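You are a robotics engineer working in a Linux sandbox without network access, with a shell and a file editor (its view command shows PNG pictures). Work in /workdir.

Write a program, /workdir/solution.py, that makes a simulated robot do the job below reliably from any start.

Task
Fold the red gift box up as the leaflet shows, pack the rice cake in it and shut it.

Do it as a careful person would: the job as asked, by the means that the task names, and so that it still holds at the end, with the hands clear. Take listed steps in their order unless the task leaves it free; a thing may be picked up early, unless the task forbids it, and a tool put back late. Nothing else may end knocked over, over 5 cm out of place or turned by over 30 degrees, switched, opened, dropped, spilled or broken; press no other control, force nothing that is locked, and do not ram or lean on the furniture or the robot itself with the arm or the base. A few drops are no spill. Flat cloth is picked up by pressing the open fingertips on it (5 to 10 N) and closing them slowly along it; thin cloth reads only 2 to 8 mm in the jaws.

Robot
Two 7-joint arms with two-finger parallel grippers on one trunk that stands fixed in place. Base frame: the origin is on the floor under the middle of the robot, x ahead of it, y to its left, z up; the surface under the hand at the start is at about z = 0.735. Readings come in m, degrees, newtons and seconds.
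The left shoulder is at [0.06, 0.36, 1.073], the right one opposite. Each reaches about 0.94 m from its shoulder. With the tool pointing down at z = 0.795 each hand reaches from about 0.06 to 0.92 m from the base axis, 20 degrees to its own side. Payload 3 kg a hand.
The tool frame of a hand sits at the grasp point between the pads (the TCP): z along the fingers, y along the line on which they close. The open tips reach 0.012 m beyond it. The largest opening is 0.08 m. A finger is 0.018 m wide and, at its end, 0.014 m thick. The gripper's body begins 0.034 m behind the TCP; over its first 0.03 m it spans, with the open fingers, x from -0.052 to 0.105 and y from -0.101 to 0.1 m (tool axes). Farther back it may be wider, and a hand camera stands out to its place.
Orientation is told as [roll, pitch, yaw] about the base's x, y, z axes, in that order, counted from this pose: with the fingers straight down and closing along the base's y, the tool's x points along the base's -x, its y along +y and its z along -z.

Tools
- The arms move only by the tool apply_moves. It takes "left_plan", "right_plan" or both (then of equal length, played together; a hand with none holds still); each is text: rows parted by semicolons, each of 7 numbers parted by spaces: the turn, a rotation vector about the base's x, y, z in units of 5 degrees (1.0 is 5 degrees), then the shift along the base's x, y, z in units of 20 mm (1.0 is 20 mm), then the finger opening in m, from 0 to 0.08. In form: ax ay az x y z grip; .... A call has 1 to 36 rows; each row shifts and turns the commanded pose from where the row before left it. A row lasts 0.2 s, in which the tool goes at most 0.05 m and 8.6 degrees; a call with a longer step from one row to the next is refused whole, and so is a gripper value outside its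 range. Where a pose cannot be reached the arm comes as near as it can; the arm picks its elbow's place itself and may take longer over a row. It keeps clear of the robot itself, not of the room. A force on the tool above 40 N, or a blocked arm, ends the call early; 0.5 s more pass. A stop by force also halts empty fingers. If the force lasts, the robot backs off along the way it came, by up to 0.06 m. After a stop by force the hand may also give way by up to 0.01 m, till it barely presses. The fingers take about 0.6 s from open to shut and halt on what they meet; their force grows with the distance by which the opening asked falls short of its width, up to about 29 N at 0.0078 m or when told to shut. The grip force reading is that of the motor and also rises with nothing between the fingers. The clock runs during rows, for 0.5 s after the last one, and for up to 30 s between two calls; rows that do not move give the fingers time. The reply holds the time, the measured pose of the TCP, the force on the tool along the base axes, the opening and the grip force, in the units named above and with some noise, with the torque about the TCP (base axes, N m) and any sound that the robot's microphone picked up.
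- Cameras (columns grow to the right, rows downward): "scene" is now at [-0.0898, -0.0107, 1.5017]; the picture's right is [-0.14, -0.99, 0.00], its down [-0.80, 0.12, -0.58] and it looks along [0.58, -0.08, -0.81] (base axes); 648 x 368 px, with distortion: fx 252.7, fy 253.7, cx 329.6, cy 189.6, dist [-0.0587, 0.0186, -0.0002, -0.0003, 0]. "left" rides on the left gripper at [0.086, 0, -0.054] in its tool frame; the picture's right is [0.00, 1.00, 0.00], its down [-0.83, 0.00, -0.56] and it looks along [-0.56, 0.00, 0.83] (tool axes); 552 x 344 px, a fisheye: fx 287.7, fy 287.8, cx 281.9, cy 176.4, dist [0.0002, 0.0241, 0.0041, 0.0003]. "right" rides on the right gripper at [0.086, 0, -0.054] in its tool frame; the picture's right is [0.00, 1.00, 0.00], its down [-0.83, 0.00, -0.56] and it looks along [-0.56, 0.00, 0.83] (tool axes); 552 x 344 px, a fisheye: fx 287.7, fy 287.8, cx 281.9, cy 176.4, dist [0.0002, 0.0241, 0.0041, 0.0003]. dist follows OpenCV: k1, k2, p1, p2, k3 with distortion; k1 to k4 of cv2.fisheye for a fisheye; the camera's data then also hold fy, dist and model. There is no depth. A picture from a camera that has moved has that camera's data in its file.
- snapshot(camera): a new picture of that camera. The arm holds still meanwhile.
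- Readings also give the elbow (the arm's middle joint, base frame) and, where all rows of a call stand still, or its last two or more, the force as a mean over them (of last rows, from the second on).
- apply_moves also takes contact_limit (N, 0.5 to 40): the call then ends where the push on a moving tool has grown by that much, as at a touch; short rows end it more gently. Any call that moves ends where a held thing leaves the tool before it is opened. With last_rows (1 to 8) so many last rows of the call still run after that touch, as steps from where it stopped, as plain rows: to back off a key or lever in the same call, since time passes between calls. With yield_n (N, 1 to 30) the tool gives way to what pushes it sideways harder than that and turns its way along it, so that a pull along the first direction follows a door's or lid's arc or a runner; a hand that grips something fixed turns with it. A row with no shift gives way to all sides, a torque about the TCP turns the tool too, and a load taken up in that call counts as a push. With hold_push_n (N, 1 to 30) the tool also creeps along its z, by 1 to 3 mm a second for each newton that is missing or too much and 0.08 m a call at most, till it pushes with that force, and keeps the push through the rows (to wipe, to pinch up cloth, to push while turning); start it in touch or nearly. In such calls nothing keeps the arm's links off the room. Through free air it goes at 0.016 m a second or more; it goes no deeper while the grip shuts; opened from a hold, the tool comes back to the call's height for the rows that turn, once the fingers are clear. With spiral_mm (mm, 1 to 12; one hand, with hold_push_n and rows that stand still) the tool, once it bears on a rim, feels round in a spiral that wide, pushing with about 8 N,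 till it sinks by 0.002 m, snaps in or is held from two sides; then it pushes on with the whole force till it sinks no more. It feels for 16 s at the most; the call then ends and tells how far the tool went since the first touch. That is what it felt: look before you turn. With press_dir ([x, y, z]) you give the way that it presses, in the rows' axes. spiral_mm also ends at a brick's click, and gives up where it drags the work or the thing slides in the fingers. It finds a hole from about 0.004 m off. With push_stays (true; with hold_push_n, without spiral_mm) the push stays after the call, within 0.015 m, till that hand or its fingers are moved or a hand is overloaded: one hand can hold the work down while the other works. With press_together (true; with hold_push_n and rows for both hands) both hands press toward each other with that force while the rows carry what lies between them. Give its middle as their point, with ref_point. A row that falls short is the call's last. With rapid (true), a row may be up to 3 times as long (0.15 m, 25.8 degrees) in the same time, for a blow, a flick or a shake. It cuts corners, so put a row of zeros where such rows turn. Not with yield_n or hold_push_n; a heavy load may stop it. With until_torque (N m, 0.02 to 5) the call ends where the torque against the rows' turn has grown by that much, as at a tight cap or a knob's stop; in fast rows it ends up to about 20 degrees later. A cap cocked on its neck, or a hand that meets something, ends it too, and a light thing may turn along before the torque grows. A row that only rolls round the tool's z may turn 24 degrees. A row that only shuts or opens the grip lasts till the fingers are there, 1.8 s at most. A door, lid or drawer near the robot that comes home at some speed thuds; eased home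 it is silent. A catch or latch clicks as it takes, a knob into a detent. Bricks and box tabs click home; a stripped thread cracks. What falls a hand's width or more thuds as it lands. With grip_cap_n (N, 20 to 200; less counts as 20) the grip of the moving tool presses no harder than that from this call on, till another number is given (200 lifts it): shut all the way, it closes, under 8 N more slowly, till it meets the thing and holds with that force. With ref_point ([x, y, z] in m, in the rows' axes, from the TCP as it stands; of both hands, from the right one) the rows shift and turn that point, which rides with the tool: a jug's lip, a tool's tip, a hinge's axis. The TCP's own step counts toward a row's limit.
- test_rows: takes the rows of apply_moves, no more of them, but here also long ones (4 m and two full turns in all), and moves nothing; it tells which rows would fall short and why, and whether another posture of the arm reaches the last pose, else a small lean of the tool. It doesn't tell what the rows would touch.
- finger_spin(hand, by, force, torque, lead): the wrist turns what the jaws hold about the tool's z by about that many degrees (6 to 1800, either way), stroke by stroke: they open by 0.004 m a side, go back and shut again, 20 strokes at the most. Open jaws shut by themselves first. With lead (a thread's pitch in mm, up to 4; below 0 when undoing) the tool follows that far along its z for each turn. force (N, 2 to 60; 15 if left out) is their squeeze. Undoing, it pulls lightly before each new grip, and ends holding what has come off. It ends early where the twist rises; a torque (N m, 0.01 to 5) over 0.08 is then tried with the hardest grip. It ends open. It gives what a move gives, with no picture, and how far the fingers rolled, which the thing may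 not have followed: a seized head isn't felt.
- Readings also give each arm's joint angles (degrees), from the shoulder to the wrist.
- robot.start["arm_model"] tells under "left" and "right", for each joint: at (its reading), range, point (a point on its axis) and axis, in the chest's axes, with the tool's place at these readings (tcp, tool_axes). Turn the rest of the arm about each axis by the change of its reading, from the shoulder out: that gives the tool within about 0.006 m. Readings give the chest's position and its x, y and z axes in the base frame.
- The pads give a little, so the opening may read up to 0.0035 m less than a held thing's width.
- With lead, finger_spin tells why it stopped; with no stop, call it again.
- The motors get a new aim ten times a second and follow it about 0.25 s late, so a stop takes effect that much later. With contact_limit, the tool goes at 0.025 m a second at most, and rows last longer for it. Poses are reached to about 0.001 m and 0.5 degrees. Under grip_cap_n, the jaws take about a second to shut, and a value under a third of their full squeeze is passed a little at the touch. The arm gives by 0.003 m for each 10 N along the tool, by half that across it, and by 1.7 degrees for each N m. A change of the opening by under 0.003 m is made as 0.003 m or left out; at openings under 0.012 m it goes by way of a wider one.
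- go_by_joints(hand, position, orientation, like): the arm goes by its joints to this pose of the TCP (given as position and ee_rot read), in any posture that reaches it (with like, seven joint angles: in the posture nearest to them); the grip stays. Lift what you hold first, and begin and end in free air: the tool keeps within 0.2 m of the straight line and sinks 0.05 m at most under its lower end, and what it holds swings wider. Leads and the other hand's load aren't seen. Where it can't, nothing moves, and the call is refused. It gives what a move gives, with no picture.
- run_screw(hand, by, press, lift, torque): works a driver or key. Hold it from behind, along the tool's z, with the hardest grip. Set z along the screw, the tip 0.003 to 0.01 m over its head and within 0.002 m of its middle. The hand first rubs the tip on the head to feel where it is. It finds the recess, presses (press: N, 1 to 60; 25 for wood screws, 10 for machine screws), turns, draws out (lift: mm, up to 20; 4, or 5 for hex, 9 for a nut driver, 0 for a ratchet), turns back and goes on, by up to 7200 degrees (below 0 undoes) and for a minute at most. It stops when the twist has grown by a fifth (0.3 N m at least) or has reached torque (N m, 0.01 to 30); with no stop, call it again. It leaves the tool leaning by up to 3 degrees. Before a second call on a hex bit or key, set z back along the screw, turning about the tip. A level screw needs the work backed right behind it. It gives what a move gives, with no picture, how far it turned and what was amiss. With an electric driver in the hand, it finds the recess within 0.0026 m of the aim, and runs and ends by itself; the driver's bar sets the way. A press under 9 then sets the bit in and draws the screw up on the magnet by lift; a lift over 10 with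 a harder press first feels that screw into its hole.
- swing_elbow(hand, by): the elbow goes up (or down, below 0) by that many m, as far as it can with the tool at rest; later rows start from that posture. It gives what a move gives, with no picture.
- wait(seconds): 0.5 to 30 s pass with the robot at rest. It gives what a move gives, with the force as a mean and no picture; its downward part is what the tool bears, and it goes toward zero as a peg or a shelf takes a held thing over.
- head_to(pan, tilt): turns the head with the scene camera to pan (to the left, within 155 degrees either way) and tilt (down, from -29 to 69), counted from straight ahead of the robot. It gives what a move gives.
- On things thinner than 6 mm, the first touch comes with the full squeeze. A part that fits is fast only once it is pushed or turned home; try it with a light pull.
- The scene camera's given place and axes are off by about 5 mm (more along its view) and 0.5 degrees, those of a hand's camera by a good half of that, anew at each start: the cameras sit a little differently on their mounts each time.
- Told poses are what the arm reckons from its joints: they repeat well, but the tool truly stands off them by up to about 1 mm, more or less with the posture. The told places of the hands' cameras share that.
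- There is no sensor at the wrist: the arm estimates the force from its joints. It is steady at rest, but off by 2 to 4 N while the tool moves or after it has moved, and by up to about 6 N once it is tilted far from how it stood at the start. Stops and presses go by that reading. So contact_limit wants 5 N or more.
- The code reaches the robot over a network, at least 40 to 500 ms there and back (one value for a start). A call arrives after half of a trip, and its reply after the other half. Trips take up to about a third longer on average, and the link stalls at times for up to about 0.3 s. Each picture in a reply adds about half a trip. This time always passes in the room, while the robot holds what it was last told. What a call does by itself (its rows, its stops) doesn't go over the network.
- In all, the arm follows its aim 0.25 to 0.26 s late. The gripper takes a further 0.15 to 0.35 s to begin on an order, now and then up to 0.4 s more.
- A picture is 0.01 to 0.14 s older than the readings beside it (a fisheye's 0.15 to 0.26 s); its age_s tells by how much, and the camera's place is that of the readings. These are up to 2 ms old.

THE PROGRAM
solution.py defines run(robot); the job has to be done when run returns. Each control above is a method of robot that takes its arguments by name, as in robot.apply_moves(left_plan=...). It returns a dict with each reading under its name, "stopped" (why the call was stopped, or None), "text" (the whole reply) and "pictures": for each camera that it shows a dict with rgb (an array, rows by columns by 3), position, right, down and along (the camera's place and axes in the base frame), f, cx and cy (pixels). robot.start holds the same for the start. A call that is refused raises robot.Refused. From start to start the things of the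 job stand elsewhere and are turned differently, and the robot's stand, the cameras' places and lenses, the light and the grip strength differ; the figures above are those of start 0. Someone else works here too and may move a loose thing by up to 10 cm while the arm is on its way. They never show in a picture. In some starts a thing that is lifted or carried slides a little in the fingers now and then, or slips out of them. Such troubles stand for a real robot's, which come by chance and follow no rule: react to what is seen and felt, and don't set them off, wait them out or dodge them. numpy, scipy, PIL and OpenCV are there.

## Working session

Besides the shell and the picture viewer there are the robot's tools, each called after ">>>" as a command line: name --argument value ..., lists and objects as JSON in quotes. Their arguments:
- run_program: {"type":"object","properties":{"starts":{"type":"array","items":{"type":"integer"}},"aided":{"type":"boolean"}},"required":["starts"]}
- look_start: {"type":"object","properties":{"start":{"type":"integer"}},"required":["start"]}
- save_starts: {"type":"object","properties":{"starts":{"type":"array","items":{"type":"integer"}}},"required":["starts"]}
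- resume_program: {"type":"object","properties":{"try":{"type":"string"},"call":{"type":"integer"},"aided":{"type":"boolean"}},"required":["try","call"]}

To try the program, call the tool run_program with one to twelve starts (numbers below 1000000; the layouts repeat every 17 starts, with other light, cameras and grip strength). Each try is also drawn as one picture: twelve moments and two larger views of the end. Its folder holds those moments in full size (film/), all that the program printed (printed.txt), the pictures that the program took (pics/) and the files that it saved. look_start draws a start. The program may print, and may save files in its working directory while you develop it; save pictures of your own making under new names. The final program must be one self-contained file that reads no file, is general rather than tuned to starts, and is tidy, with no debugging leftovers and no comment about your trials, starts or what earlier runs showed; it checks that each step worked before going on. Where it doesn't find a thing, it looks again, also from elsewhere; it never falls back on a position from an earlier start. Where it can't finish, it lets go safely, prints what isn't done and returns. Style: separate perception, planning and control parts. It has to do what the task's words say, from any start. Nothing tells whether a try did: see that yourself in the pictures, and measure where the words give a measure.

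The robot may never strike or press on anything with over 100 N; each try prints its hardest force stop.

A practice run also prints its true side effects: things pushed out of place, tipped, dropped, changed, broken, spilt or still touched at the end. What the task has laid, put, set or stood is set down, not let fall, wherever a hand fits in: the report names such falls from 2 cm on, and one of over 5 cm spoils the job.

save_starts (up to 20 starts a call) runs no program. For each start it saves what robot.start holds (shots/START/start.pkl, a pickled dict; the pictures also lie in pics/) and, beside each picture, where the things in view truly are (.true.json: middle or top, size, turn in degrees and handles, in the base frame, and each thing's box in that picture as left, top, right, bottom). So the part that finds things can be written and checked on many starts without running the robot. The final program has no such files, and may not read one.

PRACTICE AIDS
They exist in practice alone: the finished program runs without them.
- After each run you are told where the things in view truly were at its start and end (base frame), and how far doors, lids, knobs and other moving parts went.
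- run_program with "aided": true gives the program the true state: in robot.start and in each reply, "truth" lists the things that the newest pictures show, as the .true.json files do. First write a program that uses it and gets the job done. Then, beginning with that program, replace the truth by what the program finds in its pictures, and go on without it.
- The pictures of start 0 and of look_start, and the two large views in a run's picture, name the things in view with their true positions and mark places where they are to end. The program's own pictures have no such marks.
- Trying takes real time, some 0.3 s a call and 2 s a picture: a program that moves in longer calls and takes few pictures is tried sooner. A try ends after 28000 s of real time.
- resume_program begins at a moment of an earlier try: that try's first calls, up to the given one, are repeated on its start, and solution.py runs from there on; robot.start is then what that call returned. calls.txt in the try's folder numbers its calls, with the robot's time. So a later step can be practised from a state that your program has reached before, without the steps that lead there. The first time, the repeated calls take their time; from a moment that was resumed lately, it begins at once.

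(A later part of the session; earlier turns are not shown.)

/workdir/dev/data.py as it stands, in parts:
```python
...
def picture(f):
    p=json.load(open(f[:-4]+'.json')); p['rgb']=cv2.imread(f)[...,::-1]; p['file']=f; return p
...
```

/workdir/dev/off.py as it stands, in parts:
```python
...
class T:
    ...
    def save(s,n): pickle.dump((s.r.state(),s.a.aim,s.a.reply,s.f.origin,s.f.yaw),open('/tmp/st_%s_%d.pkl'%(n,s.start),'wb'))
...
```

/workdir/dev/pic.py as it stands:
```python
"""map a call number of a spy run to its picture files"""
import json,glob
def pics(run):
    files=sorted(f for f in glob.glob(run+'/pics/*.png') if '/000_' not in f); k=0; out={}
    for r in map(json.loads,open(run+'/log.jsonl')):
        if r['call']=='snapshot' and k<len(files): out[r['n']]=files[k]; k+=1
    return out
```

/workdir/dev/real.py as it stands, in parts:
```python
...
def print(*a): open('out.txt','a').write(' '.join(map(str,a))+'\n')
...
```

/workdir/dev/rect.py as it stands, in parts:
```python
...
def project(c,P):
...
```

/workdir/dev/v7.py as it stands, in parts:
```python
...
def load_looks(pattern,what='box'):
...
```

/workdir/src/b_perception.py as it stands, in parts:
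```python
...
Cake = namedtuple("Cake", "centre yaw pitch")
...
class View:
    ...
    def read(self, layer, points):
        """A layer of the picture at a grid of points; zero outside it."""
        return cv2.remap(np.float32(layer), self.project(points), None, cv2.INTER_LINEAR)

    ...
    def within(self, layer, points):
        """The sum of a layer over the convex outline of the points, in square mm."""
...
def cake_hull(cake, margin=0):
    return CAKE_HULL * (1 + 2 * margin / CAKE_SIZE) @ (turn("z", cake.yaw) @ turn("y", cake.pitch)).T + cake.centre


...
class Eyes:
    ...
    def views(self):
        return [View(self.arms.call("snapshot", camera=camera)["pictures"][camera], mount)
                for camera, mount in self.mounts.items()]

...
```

```bash
cd /workdir && cut -c1-200 runs/090_start513/out.txt | sed -n '38,200p'
```

```text
75 raise_side t=125  | l[-0.  1.  0.] g2.7/40 r[-0.  1.  1.] g43.7/0 
    look 78 [ 0.  0. -0.] rfe=75 ro=47
80 take_lid~ t=135  | l[ 2. -1.  0.] g2.7/40 r[-2. -1.  1.] g2.7/40 HOP
81 let_go_front t=138  | l[-0. -2. -1.] g39.9/0 r[-4. -3.  1.] g2.7/40 
    look 84 [ 1.  1. -0.] F=65 rfe=69
86 fold_ear~ t=147  | l[-1. -1. -0.] g39.9/0 r[-3. -1. -0.] g2.7/40 HOP
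    look 89 [0. 0. 0.] F=60 lfe=65
90 fold_ear~ t=155  | l[-0.  0.  0.] g39.9/0 r[-3. -0.  0.] g2.7/41 
    look 93 [-0. -2.  0.] lbe=78
94 set_gap~ t=157  | l[-1. -0.  1.] g39.9/0 r[-3.  0.  0.] g29.8/0 
    look 97 [ 0. -1.  0.] B=54
98 retake_lid~ t=160  | l[-1. -0.  1.] g39.9/0 r[-2. -1.  1.] g2.7/40 
100 raise_side~ t=169  | l[-0. -1.  1.] g43.9/0 r[-3. -1. -1.] g2.7/40 HOP
    look 103 [1. 1. 0.] lo=46
104 swing_lid~ t=172  | l[-2. -1. -1.] g43.9/0 r[-1.  1.  0.] g2.7/40 
    look 107 [ 1.  0. -0.] B=81 ro=33
109 bar_side~ t=183  | l[-2.  8. 19.] g0.0/31 r[ 1. -2. -0.] g2.9/40 
110 let_go_lid~ t=186  | l[-1.  7. 18.] g0.0/31 r[-1.  0. -1.] g39.9/0 
111 park t=190  | l[-0.  4. 16.] g0.0/31 r[-1.  1. -0.] g39.9/0 
    look 114 [-3. -2. -2.] F=89 B=86 ro=20
116 roll_side t=203  | l[-1. -2. 14.] g0.0/32 r[-1. -0.  2.] g47.7/0 
117 seat_side t=204  | l[-1. -1. 14.] g0.0/31 r[-2. -1.  0.] g23.7/0 
118 squeeze_side t=206  | l[-1. -1. 14.] g0.0/31 r[-2. -0.  2.] g7.3/0 
119 leave_side t=210  | l[ 0.  1. 15.] g0.0/31 r[1. 1. 2.] g40.3/0 
    look 122 [ 3. -0.  1.] ro=27 rt=12 ri=11
Trying to fold the right double wall: it has not worked yet.
124 roll_side t=222  | l[ 2. -0. 14.] g0.0/31 r[-0. -0.  2.] g48.3/0 
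125 seat_side t=224  | l[ 2.  0. 14.] g0.0/31 r[-2.  6.  0.] g25.2/2 
126 squeeze_side t=225  | l[ 1.  1. 15.] g0.0/31 r[-3. -3.  7.] g9.2/12 
127 press_side+squeeze_side t=228  | l[ 1.  0. 15.] g0.0/31 r[-2. -4. 20.] g9.5/12 heard: click
128 squeeze_side t=230  | l[ 0. -1. 15.] g0.0/31 r[ 1. -2.  1.] g9.5/40 
129 leave_side t=234  | l[ 1. -0. 15.] g0.0/31 r[-1. -3. -3.] g40.3/0 
    look 132 [ 1. -0.  0.] 
133 take_lid~ t=242  | l[ 1.  1. 16.] g0.0/31 r[-0. -0.  3.] g2.9/40 
134 lift_bar~ t=244  | l[-0. -1. -2.] g0.0/31 r[-2. -1.  1.] g2.9/40 
135 set_gap~ t=245  | l[ 0. -1. -1.] g0.0/31 r[-2. -1. -1.] g29.8/0 
    look 138 [-1. -0.  0.] lo=48
139 retake_lid~ t=248  | l[ 0. -2. -2.] g0.0/31 r[-2. -1.  2.] g2.9/40 
140 roll_side~ t=256  | l[-0. -1.  0.] g48.3/1 r[-2.  1.  2.] g2.9/40 
141 seat_side~ t=257  | l[ 1. -6. -1.] g24.8/3 r[-3.  5. -0.] g2.9/40 
142 squeeze_side~ t=259  | l[0. 2. 2.] g9.2/26 r[-0. -2. -1.] g2.9/40 
143 press_side+squeeze_side~ t=262  | l[ 1.  5. 15.] g9.5/13 r[-0. -3.  1.] g2.9/40 heard: click
144 squeeze_side~ t=264  | l[ 1.  2. -1.] g9.5/40 r[-1. -3. -1.] g2.9/40 
145 let_go_lid~ t=266  | l[2. 0. 0.] g9.5/40 r[-2. -1.  0.] g39.9/0 
146 leave_side~ t=270  | l[ 2. -3.  0.] g40.3/0 r[-1.  1.  0.] g39.9/0 
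    look 149 [ 3. -1.  0.] 
151 clamp_side t=279  | l[ 0. -1. -1.] g40.3/0 r[ 0. -0.  1.] g9.5/40 HOP
152 fold_wing~ t=286  | l[-2. -4.  1.] g60.5/0 r[ 1.  1. -0.] g9.5/40 
    look 155 [-1.  2.  0.] lw=75
157 push_lid_back~ t=299  | l[-0. -2.  1.] g39.9/0 r[ 1. -0.  0.] g9.5/40 
    look 160 [ 0. -1. -0.] Lid=-51
161 leave_side t=304  | l[-0. -1. -0.] g39.9/0 r[-1.  2.  1.] g40.3/0 
    look 164 [ 0. -1.  0.] 
165 over_cake t=309  | l[ 1. -0. -0.] g72.0/0 r[-1. -0. -0.] g40.3/0 
    cake 168 (array([543.,  91., 754.]), -178)
169 over_cake_ends t=312  | l[ 0.  0. -2.] g80.0/0 r[-2.  1.  0.] g40.3/0 
171  t=317  | l[ 1.  0. -1.] g80.0/0 r[-1.  1. -0.] g80.0/0 HOP
    follow 174 (array([544.,  91., 758.]), -180)
176 take_cake_ends+carry_cake+carry_cake+bring_cake+carry_cake+release_cake+lay_cake t=321  | l[ 1. -0. -0.] g80.0/0 r[ 2. -2.  3.] g80.0/0 HOP
177 beside_cake_ends t=323  | l[ 0.  0. -0.] g80.0/0 r[-2. -1.  0.] g80.0/0 
    follow 180 (array([545.,  92., 758.]), -180)
181 take_cake_ends t=326  | l[ 7. -2. -1.] g79.6/0 r[-4. -1. -1.] g79.4/0 
183 carry_cake+carry_cake+bring_cake t=336  | l[-0.  3.  0.] g79.6/0 r[-1. -3. -1.] g79.6/0 
    held score 5878 [  8. -21.   0.]
    held 186 (array([ 445., -192.,  840.]), 98)
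187 clear_off t=341  | l[ 1. -1.  1.] g80.0/0 r[-2.  1.  2.] g76.0/0 
188 park t=343  | l[ 1.  2. -1.] g80.0/0 r[-1. -0.  1.] g39.9/0 
189 park~ t=345  | l[-0. -3. -0.] g39.9/0 r[-0.  1. -1.] g39.9/0 
    look 192 [14. 36.  0.] 
    inside True
196 take_lid~ t=354  | l[-2. -2.  1.] g39.9/0 r[-3.  2.  2.] g2.7/40 
197 set_lid~ t=357  | l[-2. -1. -0.] g39.9/0 r[-1. -2.  1.] g2.7/40 
    look 200 [2. 0. 0.] Lid=-6
201 fold_tuck t=365  | l[ 1.  1. -2.] g76.0/0 r[-0. -1. -1.] g2.7/40 
    look 204 [-0.  0.  1.] T=66
206 take_side_wall t=373  | l[-4.  3.  7.] g9.5/40 r[-0. -2. -2.] g2.7/40 HOP
207 let_go_lid~ t=375  | l[-3.  1.  7.] g9.5/40 r[-2.  1.  1.] g39.9/0 
    look 210 [ 1. -1.  0.] Lid=-11
213 fold_wing t=388  | l[-0.  1. 12.] g8.8/39 r[-2. -1.  1.] g59.8/0 HOP
    look 216 [1. 0. 0.] rw=75
217 park t=391  | l[ 0. -3. 10.] g8.6/40 r[-1.  1.  1.] g39.9/0 
218 leave_side~ t=396  | l[-0.  0. -2.] g39.7/0 r[-1.  0.  2.] g39.9/0 
    look 221 [ 1. -0.  0.] Lid=-15
223 take_wings+wings_in+crease_lid t=409  | l[-0. -1. -2.] g34.7/0 r[-4. -0.  0.] g34.9/0 
    look 226 [-0.  3.  1.] Lid=32
227 hold_wall_top~ t=416  | l[-2. -0.  1.] g34.7/0 r[-5. -4. 19.] g39.9/1 
    look 230 [0. 2. 2.] 
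233 take_ridge+lower_lid+tuck_in+press_lid~ t=434  | l[ 0. -1. -1.] g30.7/0 r[-2.  0. 20.] g39.9/0 STOP stopped in row 6 (left hand): the held thing left the tool; the commanded pose is now the measur
234 park t=436  | l[-0. -0. -0.] g30.7/0 r[-0. -0. -0.] g39.9/0 
235 park~ t=438  | l[-3. -2. -2.] g39.7/0 r[ 0. -1.  1.] g39.9/0 
    look 238 [ 1. -2.  0.] Lid=89
    down True
242 press_lid_home~ t=447  | l[-0.  1. -3.] g0.0/31 r[-1.  1.  1.] g39.9/0 
243 park t=448  | l[ 0.  1. -2.] g0.0/31 r[-2. -1. -1.] g39.9/0 
244 park~ t=450  | l[ 0.  0. -1.] g39.9/0 r[ 1. -2. -1.] g39.9/0 
    look 247 [ 0. -0. -0.] Lid=88
    down True
The box is folded, packed and shut.
```

```bash
cd /workdir && ls runs/090_start513/pics | grep png | tr '\n' ' ' | cut -c1-3000; grep -n "held" runs/090_*/out.txt | grep -v STOP | cut -c1-150; grep -A3 "park~" runs/090_*/out.txt | grep -B1 inside | cut -c1-150;  sed -n '/^def fit_cake/,/^class/p' src/b_perception.py
```

```text
000_left.png 000_right.png 000_scene.png 004_scene.png 005_left.png 006_right.png 008_scene.png 009_left.png 010_right.png 012_scene.png 013_left.png 014_right.png 016_scene.png 017_left.png 018_right.png 020_scene.png 021_left.png 022_right.png 025_scene.png 026_left.png 027_right.png 031_scene.png 032_left.png 033_right.png 035_scene.png 036_left.png 037_right.png 041_scene.png 042_left.png 043_right.png 051_scene.png 052_left.png 053_right.png 056_scene.png 057_left.png 058_right.png 067_scene.png 068_left.png 069_right.png 073_scene.png 074_left.png 075_right.png 078_scene.png 079_left.png 080_right.png 083_scene.png 084_left.png 085_right.png 088_scene.png 089_left.png 090_right.png 095_scene.png 096_left.png 097_right.png 101_scene.png 102_left.png 103_right.png 106_scene.png 107_left.png 108_right.png 110_scene.png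 111_left.png 112_right.png 117_scene.png 118_left.png 119_right.png 121_scene.png 122_left.png 123_right.png 129_scene.png 130_left.png 131_right.png 138_scene.png 139_left.png 140_right.png 149_scene.png 150_left.png 151_right.png 155_scene.png 156_left.png 157_right.png 167_scene.png 168_left.png 169_right.png 174_scene.png 175_left.png 176_right.png 179_scene.png 180_left.png 181_right.png 183_scene.png 184_left.png 185_right.png 187_scene.png 188_left.png 189_right.png 193_scene.png 194_left.png 195_right.png 199_scene.png 200_left.png 201_right.png 205_scene.png 206_left.png 207_right.png 211_scene.png 212_left.png 213_right.png 214_scene.png 215_left.png 216_right.png 219_scene.png 220_left.png 221_right.png 223_scene.png 224_left.png 225_right.png 229_scene.png 230_left.png 231_right.png 235_scene.png 236_left.png 237_right.png 240_scene.png 241_left.png 242_right.png 245_scene.png 246_left.png 247_right.png 249_scene.png 250_left.png 251_right.png 258_scene.png 259_left.png 260_right.png 261_scene.png 262_left.png 263_right.png 267_scene.png 268_left.png 269_right.png 270_scene.png 271_left.png 272_right.png 
runs/090_start510/out.txt:103:    held score 6646 [  3. -20.   0.]
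runs/090_start510/out.txt:104:    held 195 (array([ 441., -184.,  840.]), 94)
runs/090_start513/out.txt:101:    held score 5878 [  8. -21.   0.]
runs/090_start513/out.txt:102:    held 186 (array([ 445., -192.,  840.]), 98)
runs/090_start514/out.txt:95:    held score 6938 [-1. -4.  2.]
runs/090_start514/out.txt:96:    held 179 (array([ 451., -198.,  842.]), 88)
runs/090_start516/out.txt:96:    held score 8150 [-3. -1.  1.]
runs/090_start516/out.txt:97:    held 180 (array([ 456., -219.,  840.]), 82)
runs/090_start517/out.txt:113:    held score 7617 [-3. -4.  2.]
runs/090_start517/out.txt:114:    held 204 (array([546., -48., 842.]), 91)
runs/090_start518/out.txt:88:    held score 9194 [-2. -4.  1.]
runs/090_start518/out.txt:89:    held 164 (array([ 451., -201.,  840.]), 89)
runs/090_start520/out.txt:97:    held score 7329 [-2. -2.  2.]
runs/090_start520/out.txt:98:    held 176 (array([ 447., -211.,  842.]), 88)
runs/090_start522/out.txt:88:    held score 10098 [ 0. -2.  0.]
runs/090_start522/out.txt:89:    held 167 (array([ 460., -215.,  840.]), 85)
runs/090_start523/out.txt:96:    held score 8326 [-4.  0.  2.]
runs/090_start523/out.txt:97:    held 179 (array([ 451., -182.,  842.]), 85)
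runs/090_start525/out.txt:95:    held score 7211 [-4.  0.  2.]
runs/090_start525/out.txt:96:    held 176 (array([ 424., -204.,  842.]), 85)
runs/090_start526/out.txt:97:    held score 7477 [  2. -12.   0.]
runs/090_start526/out.txt:98:    held 177 (array([ 462., -172.,  840.]), 94)
runs/090_start510/out.txt-    look 201 [-5. 18. -3.] 
runs/090_start510/out.txt-    inside True
--
runs/090_start513/out.txt-    look 192 [14. 36.  0.] 
runs/090_start513/out.txt-    inside True
--
runs/090_start514/out.txt-    look 186 [ 0.  0. -0.] 
runs/090_start514/out.txt-    inside True
--
runs/090_start516/out.txt-    look 187 [ 0.  1. -0.] 
runs/090_start516/out.txt-    inside True
--
runs/090_start517/out.txt-    look 211 [-0. -0.  0.] 
runs/090_start517/out.txt-    inside True
--
runs/090_start518/out.txt-    look 171 [-0.  0.  0.] 
runs/090_start518/out.txt-    inside True
--
runs/090_start520/out.txt-    look 183 [ 0. -0. -0.] 
runs/090_start520/out.txt-    inside True
--
runs/090_start522/out.txt-    look 174 [-0.  0.  0.] 
runs/090_start522/out.txt-    inside True
--
runs/090_start523/out.txt-    look 186 [-0. -0. -0.] 
runs/090_start523/out.txt-    inside True
--
runs/090_start525/out.txt-    look 183 [-1.  1. -0.] 
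runs/090_start525/out.txt-    inside True
--
runs/090_start526/out.txt-    look 184 [ 0. -0. -0.] 
runs/090_start526/out.txt-    inside True
def fit_cake(cake, views):
    """The pose nearby whose silhouettes hold the most green and the least else.

    Also gives by how many square mm the green prevails within them, less the green that is left around them.
    A picture in which something stands before the cake does not count.
    """
    layers = [2 * np.float32(view.leaf) - (view.leaf | view.wood | view.red) for view in views]

    def score(pose):
        hull = cake_hull(Cake(pose[:3], *pose[3:]))
        green = sum(max(view.within(layer, hull), 0) for view, layer in zip(views, layers))
        return green - 30 * (pose[2] - cake.centre[2]) ** 2 - 3 * pose[4] ** 2
    pose = climb(score, [*cake.centre, cake.yaw, cake.pitch], (4, 4, 4, 4, 4), 4)
    fitted = Cake(pose[:3], *pose[3:])
    around = [view.within(view.leaf, cake_hull(fitted, 20)) - view.within(view.leaf, cake_hull(fitted, 4))
              for view in views]
    return fitted, score(pose) - sum(around)


def find_cake(views, board, near, radius):
    """Tries the cake on every patch of green that lies within a radius of a place."""
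    frame = Frame((*near[:2], TABLE_TOP + (BOARD + CAKE_SIZE[2]) / 2), 0)
    offsets = np.arange(-radius - 70, radius + 70, 5.0)
    green = np.uint8(plan_view(views, "green", frame, offsets, offsets, 0) > 0.55)
    green = cv2.morphologyEx(green, cv2.MORPH_CLOSE, np.ones((3, 3)))
    patches, count = ndimage.label(green)
    fits = [(None, 2500)]
    for cells in (offsets[np.argwhere(patches == label + 1)] for label in range(count)):
        if 60 < len(cells) < 700 and np.linalg.norm(cells.mean(0)) < radius:
            place, along = near[:2] + cells.mean(0), np.linalg.eigh(np.cov(cells.T))[1][:, 1]
            yaw = np.degrees(np.arctan2(along[1], along[0]))
            fits.append(fit_cake(Cake(np.append(place, resting_height(board, place, yaw)), yaw, 0), views))
    return max(fits, key=lambda fit: fit[1])[0]


def follow_cake(views, board, cake):
    """The cake where it was last seen, or else near by."""
    fitted, score = fit_cake(cake, views)
    return fitted if score > 3000 else find_cake(views, board, cake.centre, 200)


def cake_is_at(views, cake):
    fitted, score = fit_cake(cake, views)
    return score > 3000 and np.linalg.norm(fitted.centre - cake.centre) < 20


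def cake_is_inside(box, views):
    """Whether green shows in the box's mouth, and none on the rim or beside the box."""
    def green(margin):
        corners = [(u * (HALF_WIDTH + margin), v * (HALF_LENGTH + margin), WALL) for u in (-1, 1) for v in (-1, 1)]
        return sum(view.within(view.leaf, box.frame.to_base(corners)) for view in views)
    return green(6) > 1200 and green(40) < 1.15 * green(6)


def lid_is_down(box, views):
    """Whether the gold print on the lid shows in the box's mouth."""
    mouth = level_grid(box.frame, np.arange(-38, 20, 2), np.arange(-76, 77, 2), WALL + CARD)
    return np.median([view.read(view.wood, mouth).mean() for view in views]) > 0.17


class Eyes:
```

```bash
cd /workdir && cat runs/090_start513/calls.txt | sed -n '160,195p' | cut -c1-100; python3 - <<'E'
from PIL import Image
import glob
R='runs/090_start513/pics/'
names=['187_scene','193_scene','199_scene','205_scene','206_left','207_right','211_scene','212_left','213_right']
W=Image.new('RGB',(648*3,368*3))
for i,n in enumerate(names): W.paste(Image.open(R+n+'.png'),(648*(i%3),368*(i//3)))
W.save('/tmp/a.png')
E
```

```text
160 299.5 s snapshot
161 304.3 s apply_moves
162 304.4 s snapshot
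163 304.6 s snapshot
164 304.8 s snapshot
165 308.7 s apply_moves
166 308.8 s snapshot
167 309.0 s snapshot
168 309.2 s snapshot
169 312.2 s apply_moves
170 313.4 s swing_elbow
171 317.0 s apply_moves
172 317.1 s snapshot
173 317.3 s snapshot
174 317.5 s snapshot
175 319.9 s swing_elbow
176 320.8 s apply_moves
177 322.9 s apply_moves
178 323.0 s snapshot
179 323.2 s snapshot
180 323.4 s snapshot
181 326.4 s apply_moves
182 334.5 s apply_moves
183 335.5 s apply_moves
184 335.7 s snapshot
185 335.9 s snapshot
186 336.1 s snapshot
187 341.1 s apply_moves
188 342.6 s apply_moves
189 345.0 s apply_moves
190 345.1 s snapshot
191 345.3 s snapshot
192 345.5 s snapshot
193 346.3 s snapshot
194 346.5 s snapshot
195 346.7 s snapshot
```

View /tmp/a.png

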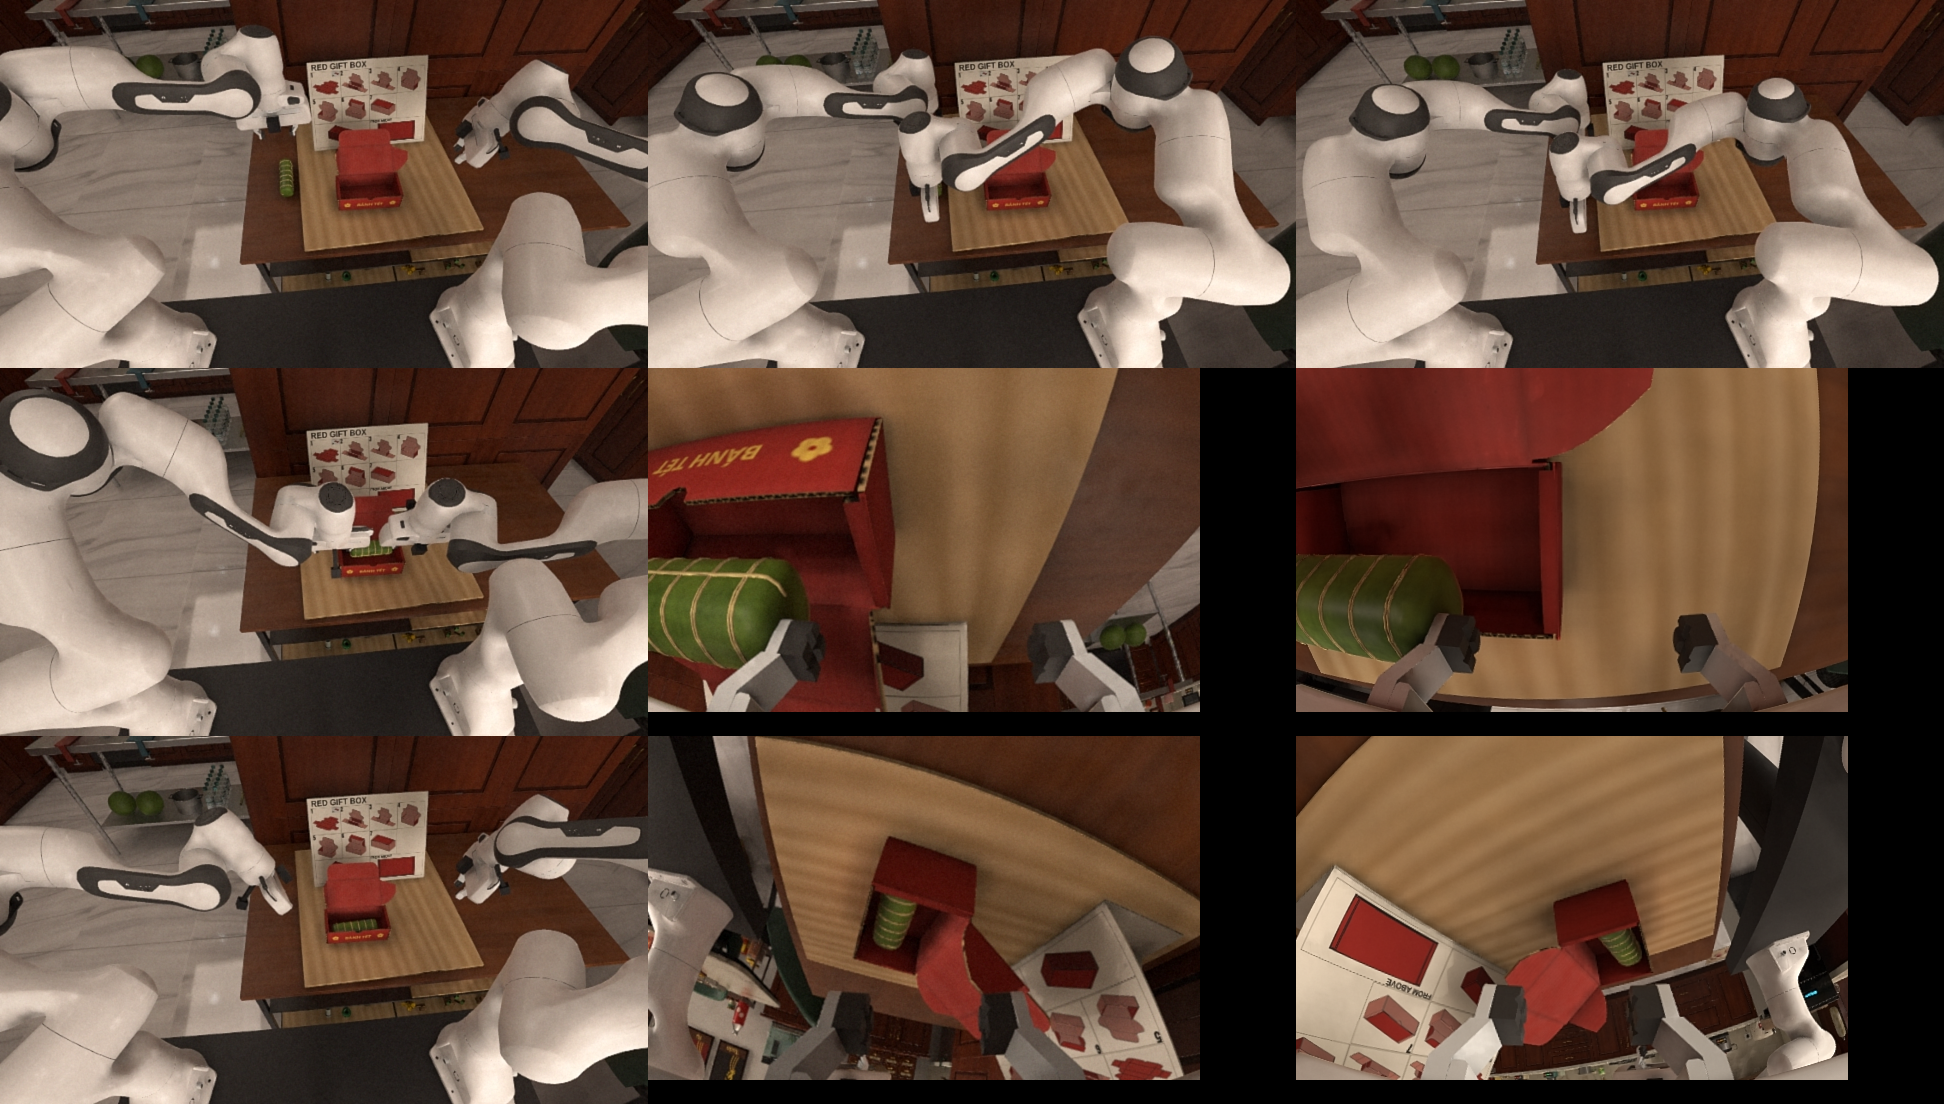

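```bash
cd /workdir && sed -n '/^class View/,/^def /p' src/b_perception.py; sed -n '/^def cake_hull/,/^def /p' src/b_perception.py; sed -n '/^class Eyes/,$p' src/b_perception.py; cat dev/w2.py | head -40; grep -h "STOP" runs/090_*/out.txt | grep -v "held thing" | cut -c1-260
```

```text
class View:
    """A picture, sorted into colours, with its camera. The mount is the camera's error: a shift and a turn."""

    def __init__(self, picture, mount):
        self.picture, self.mount = picture, mount
        self.told = np.array([picture[axis] for axis in ("right", "down", "along")])
        r, g, b = cv2.split(cv2.GaussianBlur(np.float32(picture["rgb"]), (0, 0), 0.6))
        self.tone = g - 0.47 * r
        self.red = (self.tone < 0) & (r > 14)
        self.green = (g > 0.92 * r) & (b < 0.74 * g) & (g > 14)
        self.wood = (self.tone > 0) & (b < 0.8 * g) & (r > 14) & ~self.green
        self.pale = self.wood & (g > 0.68 * r)
        self.leaf = closed(self.green, 9)  # with the strings round it
        self.card = closed(self.red, 7)  # with the gold print on it
        self.ground = self.wood & ~self.card

    @property
    def place(self):
        return np.array(self.picture["position"]) * 1000 + self.mount[:3] @ self.told

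    def project(self, points):
        picture, k = self.picture, self.picture["dist"]
        x, y, z = np.moveaxis((points - self.place) @ self.told.T @ cv2.Rodrigues(self.mount[3:])[0], -1, 0)
        if picture.get("model") == "fisheye":
            radius = np.hypot(x, y) + 1e-9
            angle = np.arctan2(radius, z)
            scale = angle * np.polyval([*k[3::-1], 1], angle ** 2) / radius
            x, y = x * scale, y * scale
        else:
            x, y = x / np.maximum(z, 1), y / np.maximum(z, 1)
            square = x * x + y * y
            scale = np.polyval([k[4], k[1], k[0], 1], square) + 2 * k[2] * y + 2 * k[3] * x
            x, y = x * scale + k[3] * square, y * scale + k[2] * square
        pixels = np.stack([picture["f"] * x + picture["cx"], picture["fy"] * y + picture["cy"]], -1)
        return np.clip(pixels, -3000, 3000).astype(np.float32)

    def read(self, layer, points):
        """A layer of the picture at a grid of points; zero outside it."""
        return cv2.remap(np.float32(layer), self.project(points), None, cv2.INTER_LINEAR)

    @property
    def pixel_area(self):
        """Of a pixel a little over the board, in square mm."""
        return (max(self.place[2] - TABLE_TOP - 30, 120) / self.picture["f"]) ** 2

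    def mask(self, polygons):
        mask = np.zeros(self.red.shape, np.uint8)
        for polygon in polygons:
            cv2.fillPoly(mask, [np.int32(polygon * 16)], 1, shift=4)
        return mask

    def within(self, layer, points):
        """The sum of a layer over the convex outline of the points, in square mm."""
        outline = cv2.convexHull(self.project(points))[:, 0]
        low, high = np.int32(outline.min(0)).clip(0), np.int32(outline.max(0) + 2).clip(0)
        patch = layer[low[1]:high[1], low[0]:high[0]]
        if not patch.size:
            return 0.0
        mask = cv2.fillConvexPoly(np.zeros(np.multiply(patch.shape, 4), np.uint8),
                                  np.int32((outline - low + 0.375) * 64), 255, shift=4)
        share = cv2.resize(mask, patch.shape[::-1], interpolation=cv2.INTER_AREA) / 255
        return (share * patch).sum() * (np.linalg.norm(points.mean(0) - self.place) / self.picture["f"]) ** 2

    def covered(self, shape):
        return self.mask(np.split(self.project(shape.faces(self.place)), RIM.splits))

    def edges(self, shape, reach):
        """Looks across the card's edges in sight for where red gives way to wood, or to the tan of a cut edge.

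        Gives the rim points found, their places, the directions across, how far out the edges lie and how surely.
        """
        faces, outward = shape.faces(self.place), shape.turned(RIM.outward)
        distance = np.linalg.norm(faces - self.place, axis=1)
        rays, pixel = (faces - self.place) / distance[:, None], distance / self.picture["f"]
        across = np.cross(shape.turned(RIM.along), rays)
        slant = np.linalg.norm(across, axis=1)
        across *= (np.sign((across * outward).sum(1)) / (slant + 1e-9))[:, None]
        beyond = faces + across * np.maximum(2.0, 2 * pixel)[:, None]
        bare = self.read(self.covered(shape), beyond[None])[0] < 0.1
        cut_shows = RIM.cut & ((outward * rays).sum(1) * CARD < -1.2 * pixel)
        chosen = np.flatnonzero(RIM.straight & (bare | cut_shows) & (distance > 35) & (slant > 0.3)
                                & (np.abs((shape.normals * rays).sum(1)) > 0.18))
        chosen = chosen[~shape.hidden(self.place, faces[chosen], RIM.owner[chosen])]
        step = np.maximum(0.8 * pixel[chosen], reach / 12)
        offsets = step[:, None] * np.arange(-14, 15)
        lines = faces[chosen, None] + offsets[..., None] * across[chosen, None]
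        tone, red, wood = (self.read(layer, lines) if len(chosen) else offsets
                           for layer in (self.tone, self.red, self.wood))
        rise = tone[:, 2:] - tone[:, :-2]
        peaks = (rise[:, 1:-1] >= rise[:, :-2]) & (rise[:, 1:-1] > rise[:, 2:])
        peaks &= (red[:, :-4] > 0.6) & (wood[:, 4:] > 0.6)
        nearness = 1 - (offsets[:, 2:-2] / np.maximum(reach, 2.5 * step)[:, None]) ** 2
        merit = np.where(peaks, np.sqrt(np.maximum(rise[:, 1:-1], 0)) * nearness, 0)
        found = np.flatnonzero(merit.max(1) > 0)
        best = merit[found].argmax(1)
        before, peak, after = (rise[found, best + index] for index in range(3))
        offset = offsets[found, best + 2] + step[found] * (after - before) / (4 * peak - 2 * after - 2 * before)
        chosen = chosen[found]
        return chosen, faces[chosen], across[chosen], offset, np.hypot(0.7, 0.5 * pixel[chosen])


def climb(score, start, strides, rounds):
def cake_hull(cake, margin=0):
    return CAKE_HULL * (1 + 2 * margin / CAKE_SIZE) @ (turn("z", cake.yaw) @ turn("y", cake.pitch)).T + cake.centre


def resting_height(board, place, yaw):
class Eyes:
    """Takes pictures with all three cameras and keeps the errors of their mounts."""

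    def __init__(self, arms):
        self.arms, self.mounts = arms, {camera: np.zeros(6) for camera in ("scene", *HANDS)}

    def views(self):
        return [View(self.arms.call("snapshot", camera=camera)["pictures"][camera], mount)
                for camera, mount in self.mounts.items()]

    def calibrate(self, blank, views):
        """Fits the flat blank and the mounts together; None if the pictures do not agree on one place."""
        blank, agreeing = fit_box(blank, blank, [8, 8, 3] + [2] * len(CREASES), views, (12, 8, 5, 3, 2.5, 2.5),
                                  list(self.mounts.values()))
        red, wood = overlap(blank, views)
        if agreeing >= 600 and (wood <= 0.15 * red).all():
            return blank._replace(angles=FLAT)
        for mount in self.mounts.values():
            mount[:] = 0
        return None
"""w2.py pattern starts [overrides]: replays all box looks in a chain, with a new calibration"""
import sys; _a=sys.argv[1:]; sys.argv[1:]=[]
exec(open('/workdir/dev/v7.py').read())
HELD=1.2
if len(_a)>2: exec(_a[2])
ALL=load_looks(_a[0]); rows=[]; np.set_printoptions(precision=1,suppress=True,linewidth=200)
for s in _a[1].split(','):
    L=[x for x in ALL if x.s==s]; run=L[0].run; P=pics(run); out=open(run+'/out.txt').read()
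    n=int(re.search(r'calibrate (\d+)',out)[1]); ns=[k for k in sorted(P) if k<=n][-6:]; E=Eyes(None); V=[View(picture(P[k]),E.mounts[P[k][:-4].split('_')[-1]]) for k in ns]
    blank=E.calibrate(find_blank(V),V); assert blank
    helped={int(m) for m in re.findall(r'look (\d+).*ASSIST',out)}
    used=mine=None; print(s,'cal',err(blank,looks(run)[0][2]),end=' ')
    for x in L:
        x.mounts=E.mounts; g=x.guess; before=FLAT
        if used:
            before=mine.angles; A={c:mine.angles[c] if abs(g.angles[c]-used.angles[c])<1e-6 else g.angles[c] for c in CREASES}
            g=Box(g.frame if x.label=='carry' else Frame(g.frame.origin+mine.frame.origin-used.frame.origin,g.frame.yaw+mine.frame.yaw-used.frame.yaw),A)
        t0=time.process_time(); b=locate_box(g,x.views(),x.changed,before,HELD if any(1.5<x.reply[h+'_finger_gap']*1000<13 and x.reply[h+'_grip_force']>8 for h in HANDS) else 3); dt=time.process_time()-t0
        t,bad=errs(x,b)
        if x.label=='park~' and b and lid_is_down(b,x.views())!=(x.true.angles['lid']>80): print('SHUT WRONG',s,x.n)
        if x.label=='park~' and x.true.angles['lid']<80 or x.label=='draw_back' and s in('0','7','15'): used=mine=x.true; continue
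        if bad: print(s,x.n,x.label[:20],[S2[c] for c in x.changed],'got',t,'| guess',errs(x,g)[0])
        if b: rows.append([*err(b,x.true),*[b.angles[c]-x.true.angles[c] for c in('front wall','back wall','lid')],max([b.angles[c]-x.true.angles[c] for c in x.changed]+[0],key=abs),dt])
        used=x.got if x.n not in helped else x.true._replace(angles={c:a if c in x.fresh else (x.got or x.guess).angles[c] for c,a in x.true.angles.items()})
        if not used: used=x.guess
        mine=b or g
r=np.array(rows); print(len(r),'mean',r.mean(0),'rms',np.sqrt((r**2).mean(0)),'max',np.abs(r).max(0))
119 squeeze_side t=200  | l[-1.  1. 18.] g0.0/0 r[ 1. -7.  1.] g9.5/8 STOP stopped in row 2 (left hand): the force on the tool passed its limit at 40 N (the readings are from after the 
```

```bash
cd /workdir && cat dev/v7.py | head -40; python3 - <<'E'
import json,glob
for run in sorted(glob.glob('/workdir/runs/090_*')):
    for l in open(run+'/log.jsonl'):
        r=json.loads(l)
        if r.get('stopped') and 'held thing' not in r['stopped']: print(run[-3:],r['n'],r['stopped'][:250])
E
grep -n "^1[01][0-9] \|^12[0-9] " runs/090_start516/out.txt | cut -c1-170; grep -h STOP runs/090_start522/out.txt | cut -c1-400
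```

```text
"""all box looks of spy runs.  L=load_looks(glob) ; each: run,n,label,guess,changed,got,true,fresh,views()"""
exec(open('/workdir/dev/off.py').read()); exec(open('/workdir/dev/data.py').read()); exec(open('/workdir/dev/pic.py').read())
from types import SimpleNamespace as NS
S2={v:k for k,v in LONG.items()}
def tobox(b): return b and Box(Frame(*b[0]),b[1])
def load_looks(pattern,what='box'):
    out=[]
    for run in sorted(glob.glob('/workdir/runs/'+pattern)):
        if not os.path.exists(run+'/looks.jsonl'): continue
        P=pics(run); T={}; th={}; when={}; R={}
        for r in map(json.loads,open(run+'/log.jsonl')):
            for t in r.get('truth',[]): th[t['name']]=t; when[t['name']]=r['n']
            T[r['n']]=(dict(th),{k for k,n in when.items() if n>r['n']-3}); R[r['n']]={**R.get(r['n']-1,{}),**r}
        lab={}; last=''
        for l in open(run+'/out.txt'):
            w=l.split()
            if w and w[0].isdigit(): last=w[1]
            elif len(w)>1 and w[0] in('look','cake','held') : lab[int(w[1])]=last
        for k in map(json.loads,open(run+'/looks.jsonl')):
            if k['what']!=what or k['n'] not in P: continue
            n=k['n']; th,fr=T[n]; x=NS(run=run,s=run.split('start')[1],n=n,label=lab.get(n,''),raw=k,th=th,reply=R[n],files=[P[i] for i in (n-2,n-1,n)],mounts=k['mounts'])
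            x.true=truth_box(th) if th else None; x.fresh={c for c in CREASES if 'red gift box '+c in fr}
            if what=='box': x.guess=tobox(k['guess']); x.changed=k['changed']; x.got=tobox(k['got'])
            x.views=lambda x=x:[View(picture(f),np.array(x.mounts[f[:-4].split('_')[-1]])) for f in x.files]
            out.append(x)
    return out
def errs(x,b,lim=(5,12)):
    if not b: return 'None',True
    e=err(b,x.true); w={c:b.angles[c]-x.true.angles[c] for c in CREASES if c in x.fresh and abs(b.angles[c]-x.true.angles[c])>lim[S2[c] not in('F','B','Lid')]}
    return '%s %s'%(e,' '.join('%s%+.0f'%(S2[c],d) for c,d in w.items())),bool(np.abs(e*[1,1,1.5]).max()>3.2 or any(c in x.changed or S2[c] in('F','B','Lid') for c in w))
if __name__=='__main__' and len(sys.argv)>1 and sys.argv[1]=='list':
    L=load_looks(sys.argv[2]); print(len(L))
    for x in L:
        t,bad=errs(x,x.got)
        if bad: print(x.s,x.n,x.label[:22],[S2[c] for c in x.changed],'got',t,'| guess',errs(x,x.guess)[0])
516 118 stopped in row 2 (left hand): the force on the tool passed its limit at 40 N (the readings are from after the stop); the commanded pose is now the measured one
522 214 stopped in row 10 (left hand): the force on the tool passed its limit at 48 N (the readings are from after the stop); the commanded pose is now the measured one
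50:100 raise_side~ t=163  | l[ 1. -3.  1.] g44.1/0 r[-0. -1.  2.] g3.0/24 HOP
52:104 swing_lid~ t=166  | l[ 1. -1.  2.] g44.1/0 r[0. 2. 1.] g3.0/24 
54:109 bar_side~ t=177  | l[-4.  8. 17.] g0.0/19 r[ 1. -4.  0.] g3.0/24 
55:110 let_go_lid~ t=179  | l[-1.  5. 14.] g0.0/18 r[-0.  1.  3.] g39.9/0 
56:111 park t=184  | l[-2.  5. 16.] g0.0/19 r[-0.  1.  1.] g39.9/0 
58:116 roll_side t=196  | l[-1.  1. 14.] g0.0/19 r[-2.  1.  1.] g48.3/0 
59:117 seat_side t=197  | l[-1.  1. 14.] g0.0/18 r[-0.  4. -1.] g25.1/2 
60:119 squeeze_side t=200  | l[-1.  1. 18.] g0.0/0 r[ 1. -7.  1.] g9.5/8 STOP stopped in row 2 (left hand): the force on the tool passed its limit at 40 N (the readings a
61:120 press_side+squeeze_side t=203  | l[-0.  0. 17.] g0.0/0 r[ -0. -10.  23.] g9.5/9 
62:121  t=205  | l[-0. -0. 17.] g0.0/0 r[-3. -6. 12.] g9.5/10 heard: click
63:122 squeeze_side t=206  | l[-1.  0. 17.] g0.0/0 r[ 2. -4. -2.] g9.5/24 
64:123 leave_side t=210  | l[-0. -0. 17.] g0.0/0 r[ 0. -1.  0.] g40.3/0 
66:127 take_lid~ t=218  | l[-0. -0. 17.] g0.0/0 r[1. 1. 2.] g3.0/24 
67:128 lift_bar~ t=220  | l[ 1. -1.  1.] g0.0/0 r[ 0. -0.  2.] g3.0/24 
68:129 set_gap~ t=221  | l[ 1. -1.  1.] g0.0/0 r[ 0. -0.  2.] g30.0/0 
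216 take_ridge+lower_lid+tuck_in+press_lid~ t=396  | l[ 0. -2.  0.] g31.0/0 r[-3. -2.  6.] g39.7/0 STOP stopped in row 10 (left hand): the force on the tool passed its limit at 48 N (the readings are from after the STOP stopped in row 16 (left hand): the held thing left the tool; the commanded pose is now the measured one
```

```bash
cd /workdir && export OMP_NUM_THREADS=1 OPENBLAS_NUM_THREADS=1 && cat > dev/k1.py <<'E'
import sys; _a=sys.argv[1:]; sys.argv[1:]=[]
exec(open('/workdir/dev/v7.py').read())
from PIL import Image
L=load_looks(_a[0],'held'); ims=[]
for x in L:
    V=x.views(); c=x.raw['at']; c=Cake(np.array(c[0]),*c[1:]); h=cake_hull(c)
    sh=[(v.within(v.leaf,h)/max(v.within(np.ones(v.leaf.shape),h),1),v.within(v.leaf,h)) for v in V]
    print(x.s,*['%.2f/%.0f'%s for s in sh])
    if x.s in('513','510','514'):
        row=[]
        for v in V:
            im=np.array(v.picture['rgb']).copy(); im[v.leaf]=im[v.leaf]//2+np.uint8([0,100,100]); cv2.polylines(im,[np.int32(cv2.convexHull(v.project(h)))],True,(255,255,0),1); row.append(cv2.resize(im,(552,344)))
        ims.append(np.hstack(row))
Image.fromarray(np.vstack(ims)).save('/tmp/a.png')
E
python3 dev/k1.py '090_*'; head -5 dev/off.py
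```

```text
import sys,time,pickle,os; sys.path.insert(0,'/workdir/dev')
from model import Model,LONG
import numpy as np
np.set_printoptions(precision=0,suppress=True,linewidth=200)
for f in sorted(os.listdir('/workdir/src')):Traceback (most recent call last):
  File "/workdir/dev/k1.py", line 4, in <module>
    L=load_looks(_a[0],'held'); ims=[]
  File "<string>", line 18, in load_looks
ValueError: invalid literal for int() with base 10: 'score'
```

View /tmp/a.png

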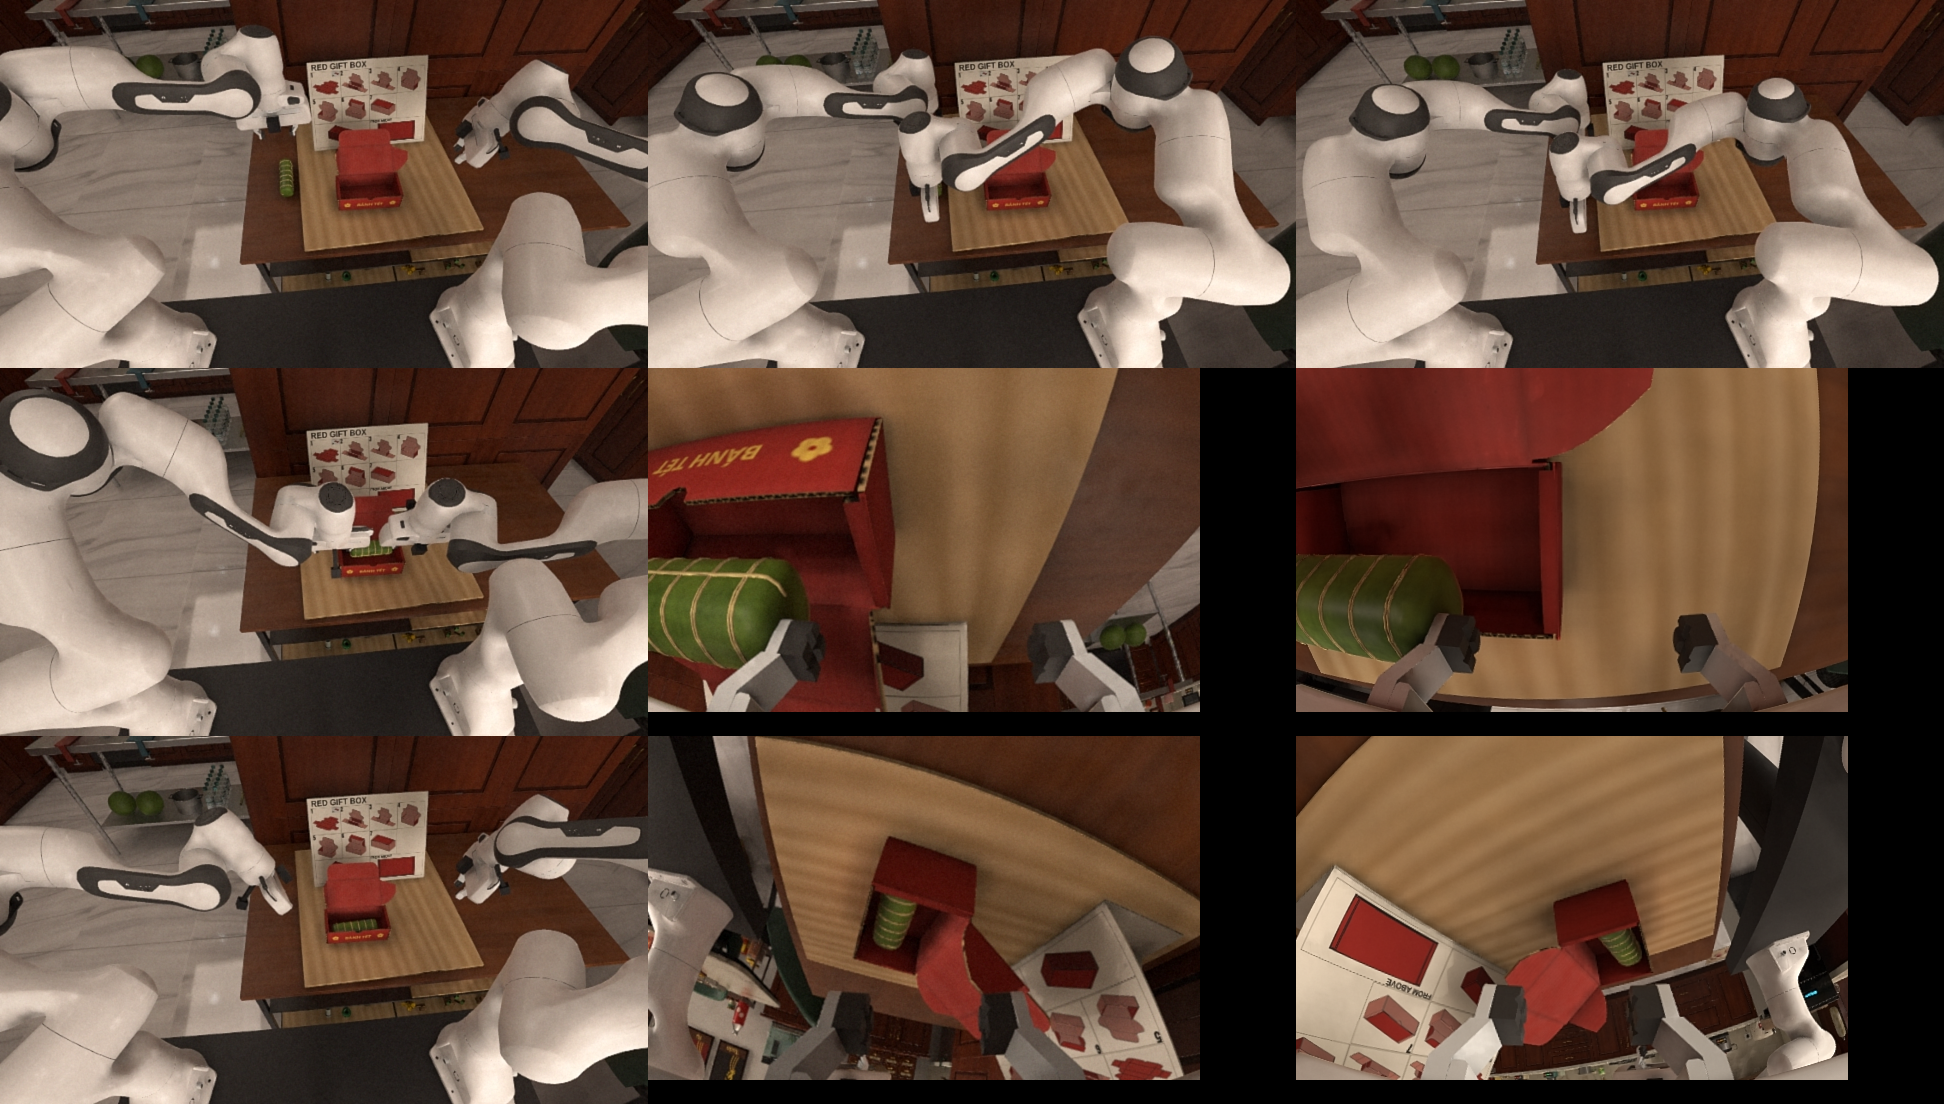

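```bash
cd /workdir && export OMP_NUM_THREADS=1 OPENBLAS_NUM_THREADS=1 && sed -i "s/elif len(w)>1 and w\[0\] in('look','cake','held') :/elif len(w)>1 and w[0] in('look','cake','held') and w[1].isdigit():/" dev/v7.py && python3 dev/k1.py '090_*'
```

```text
510 0.56/3429 0.72/3484 0.46/2264
513 0.48/2944 0.73/3455 0.49/2485
514 0.56/3579 0.74/3499 0.51/2625
516 0.61/3963 0.79/3763 0.52/2604
517 0.59/3625 0.71/3353 0.61/3118
518 0.57/3611 0.77/3682 0.67/3432
520 0.55/3498 0.75/3632 0.56/2692
522 0.58/3940 0.81/3825 0.77/3820
523 0.54/3415 0.78/3755 0.63/3178
525 0.54/3356 0.77/3772 0.53/2700
526 0.61/4061 0.76/3623 0.46/2246
```

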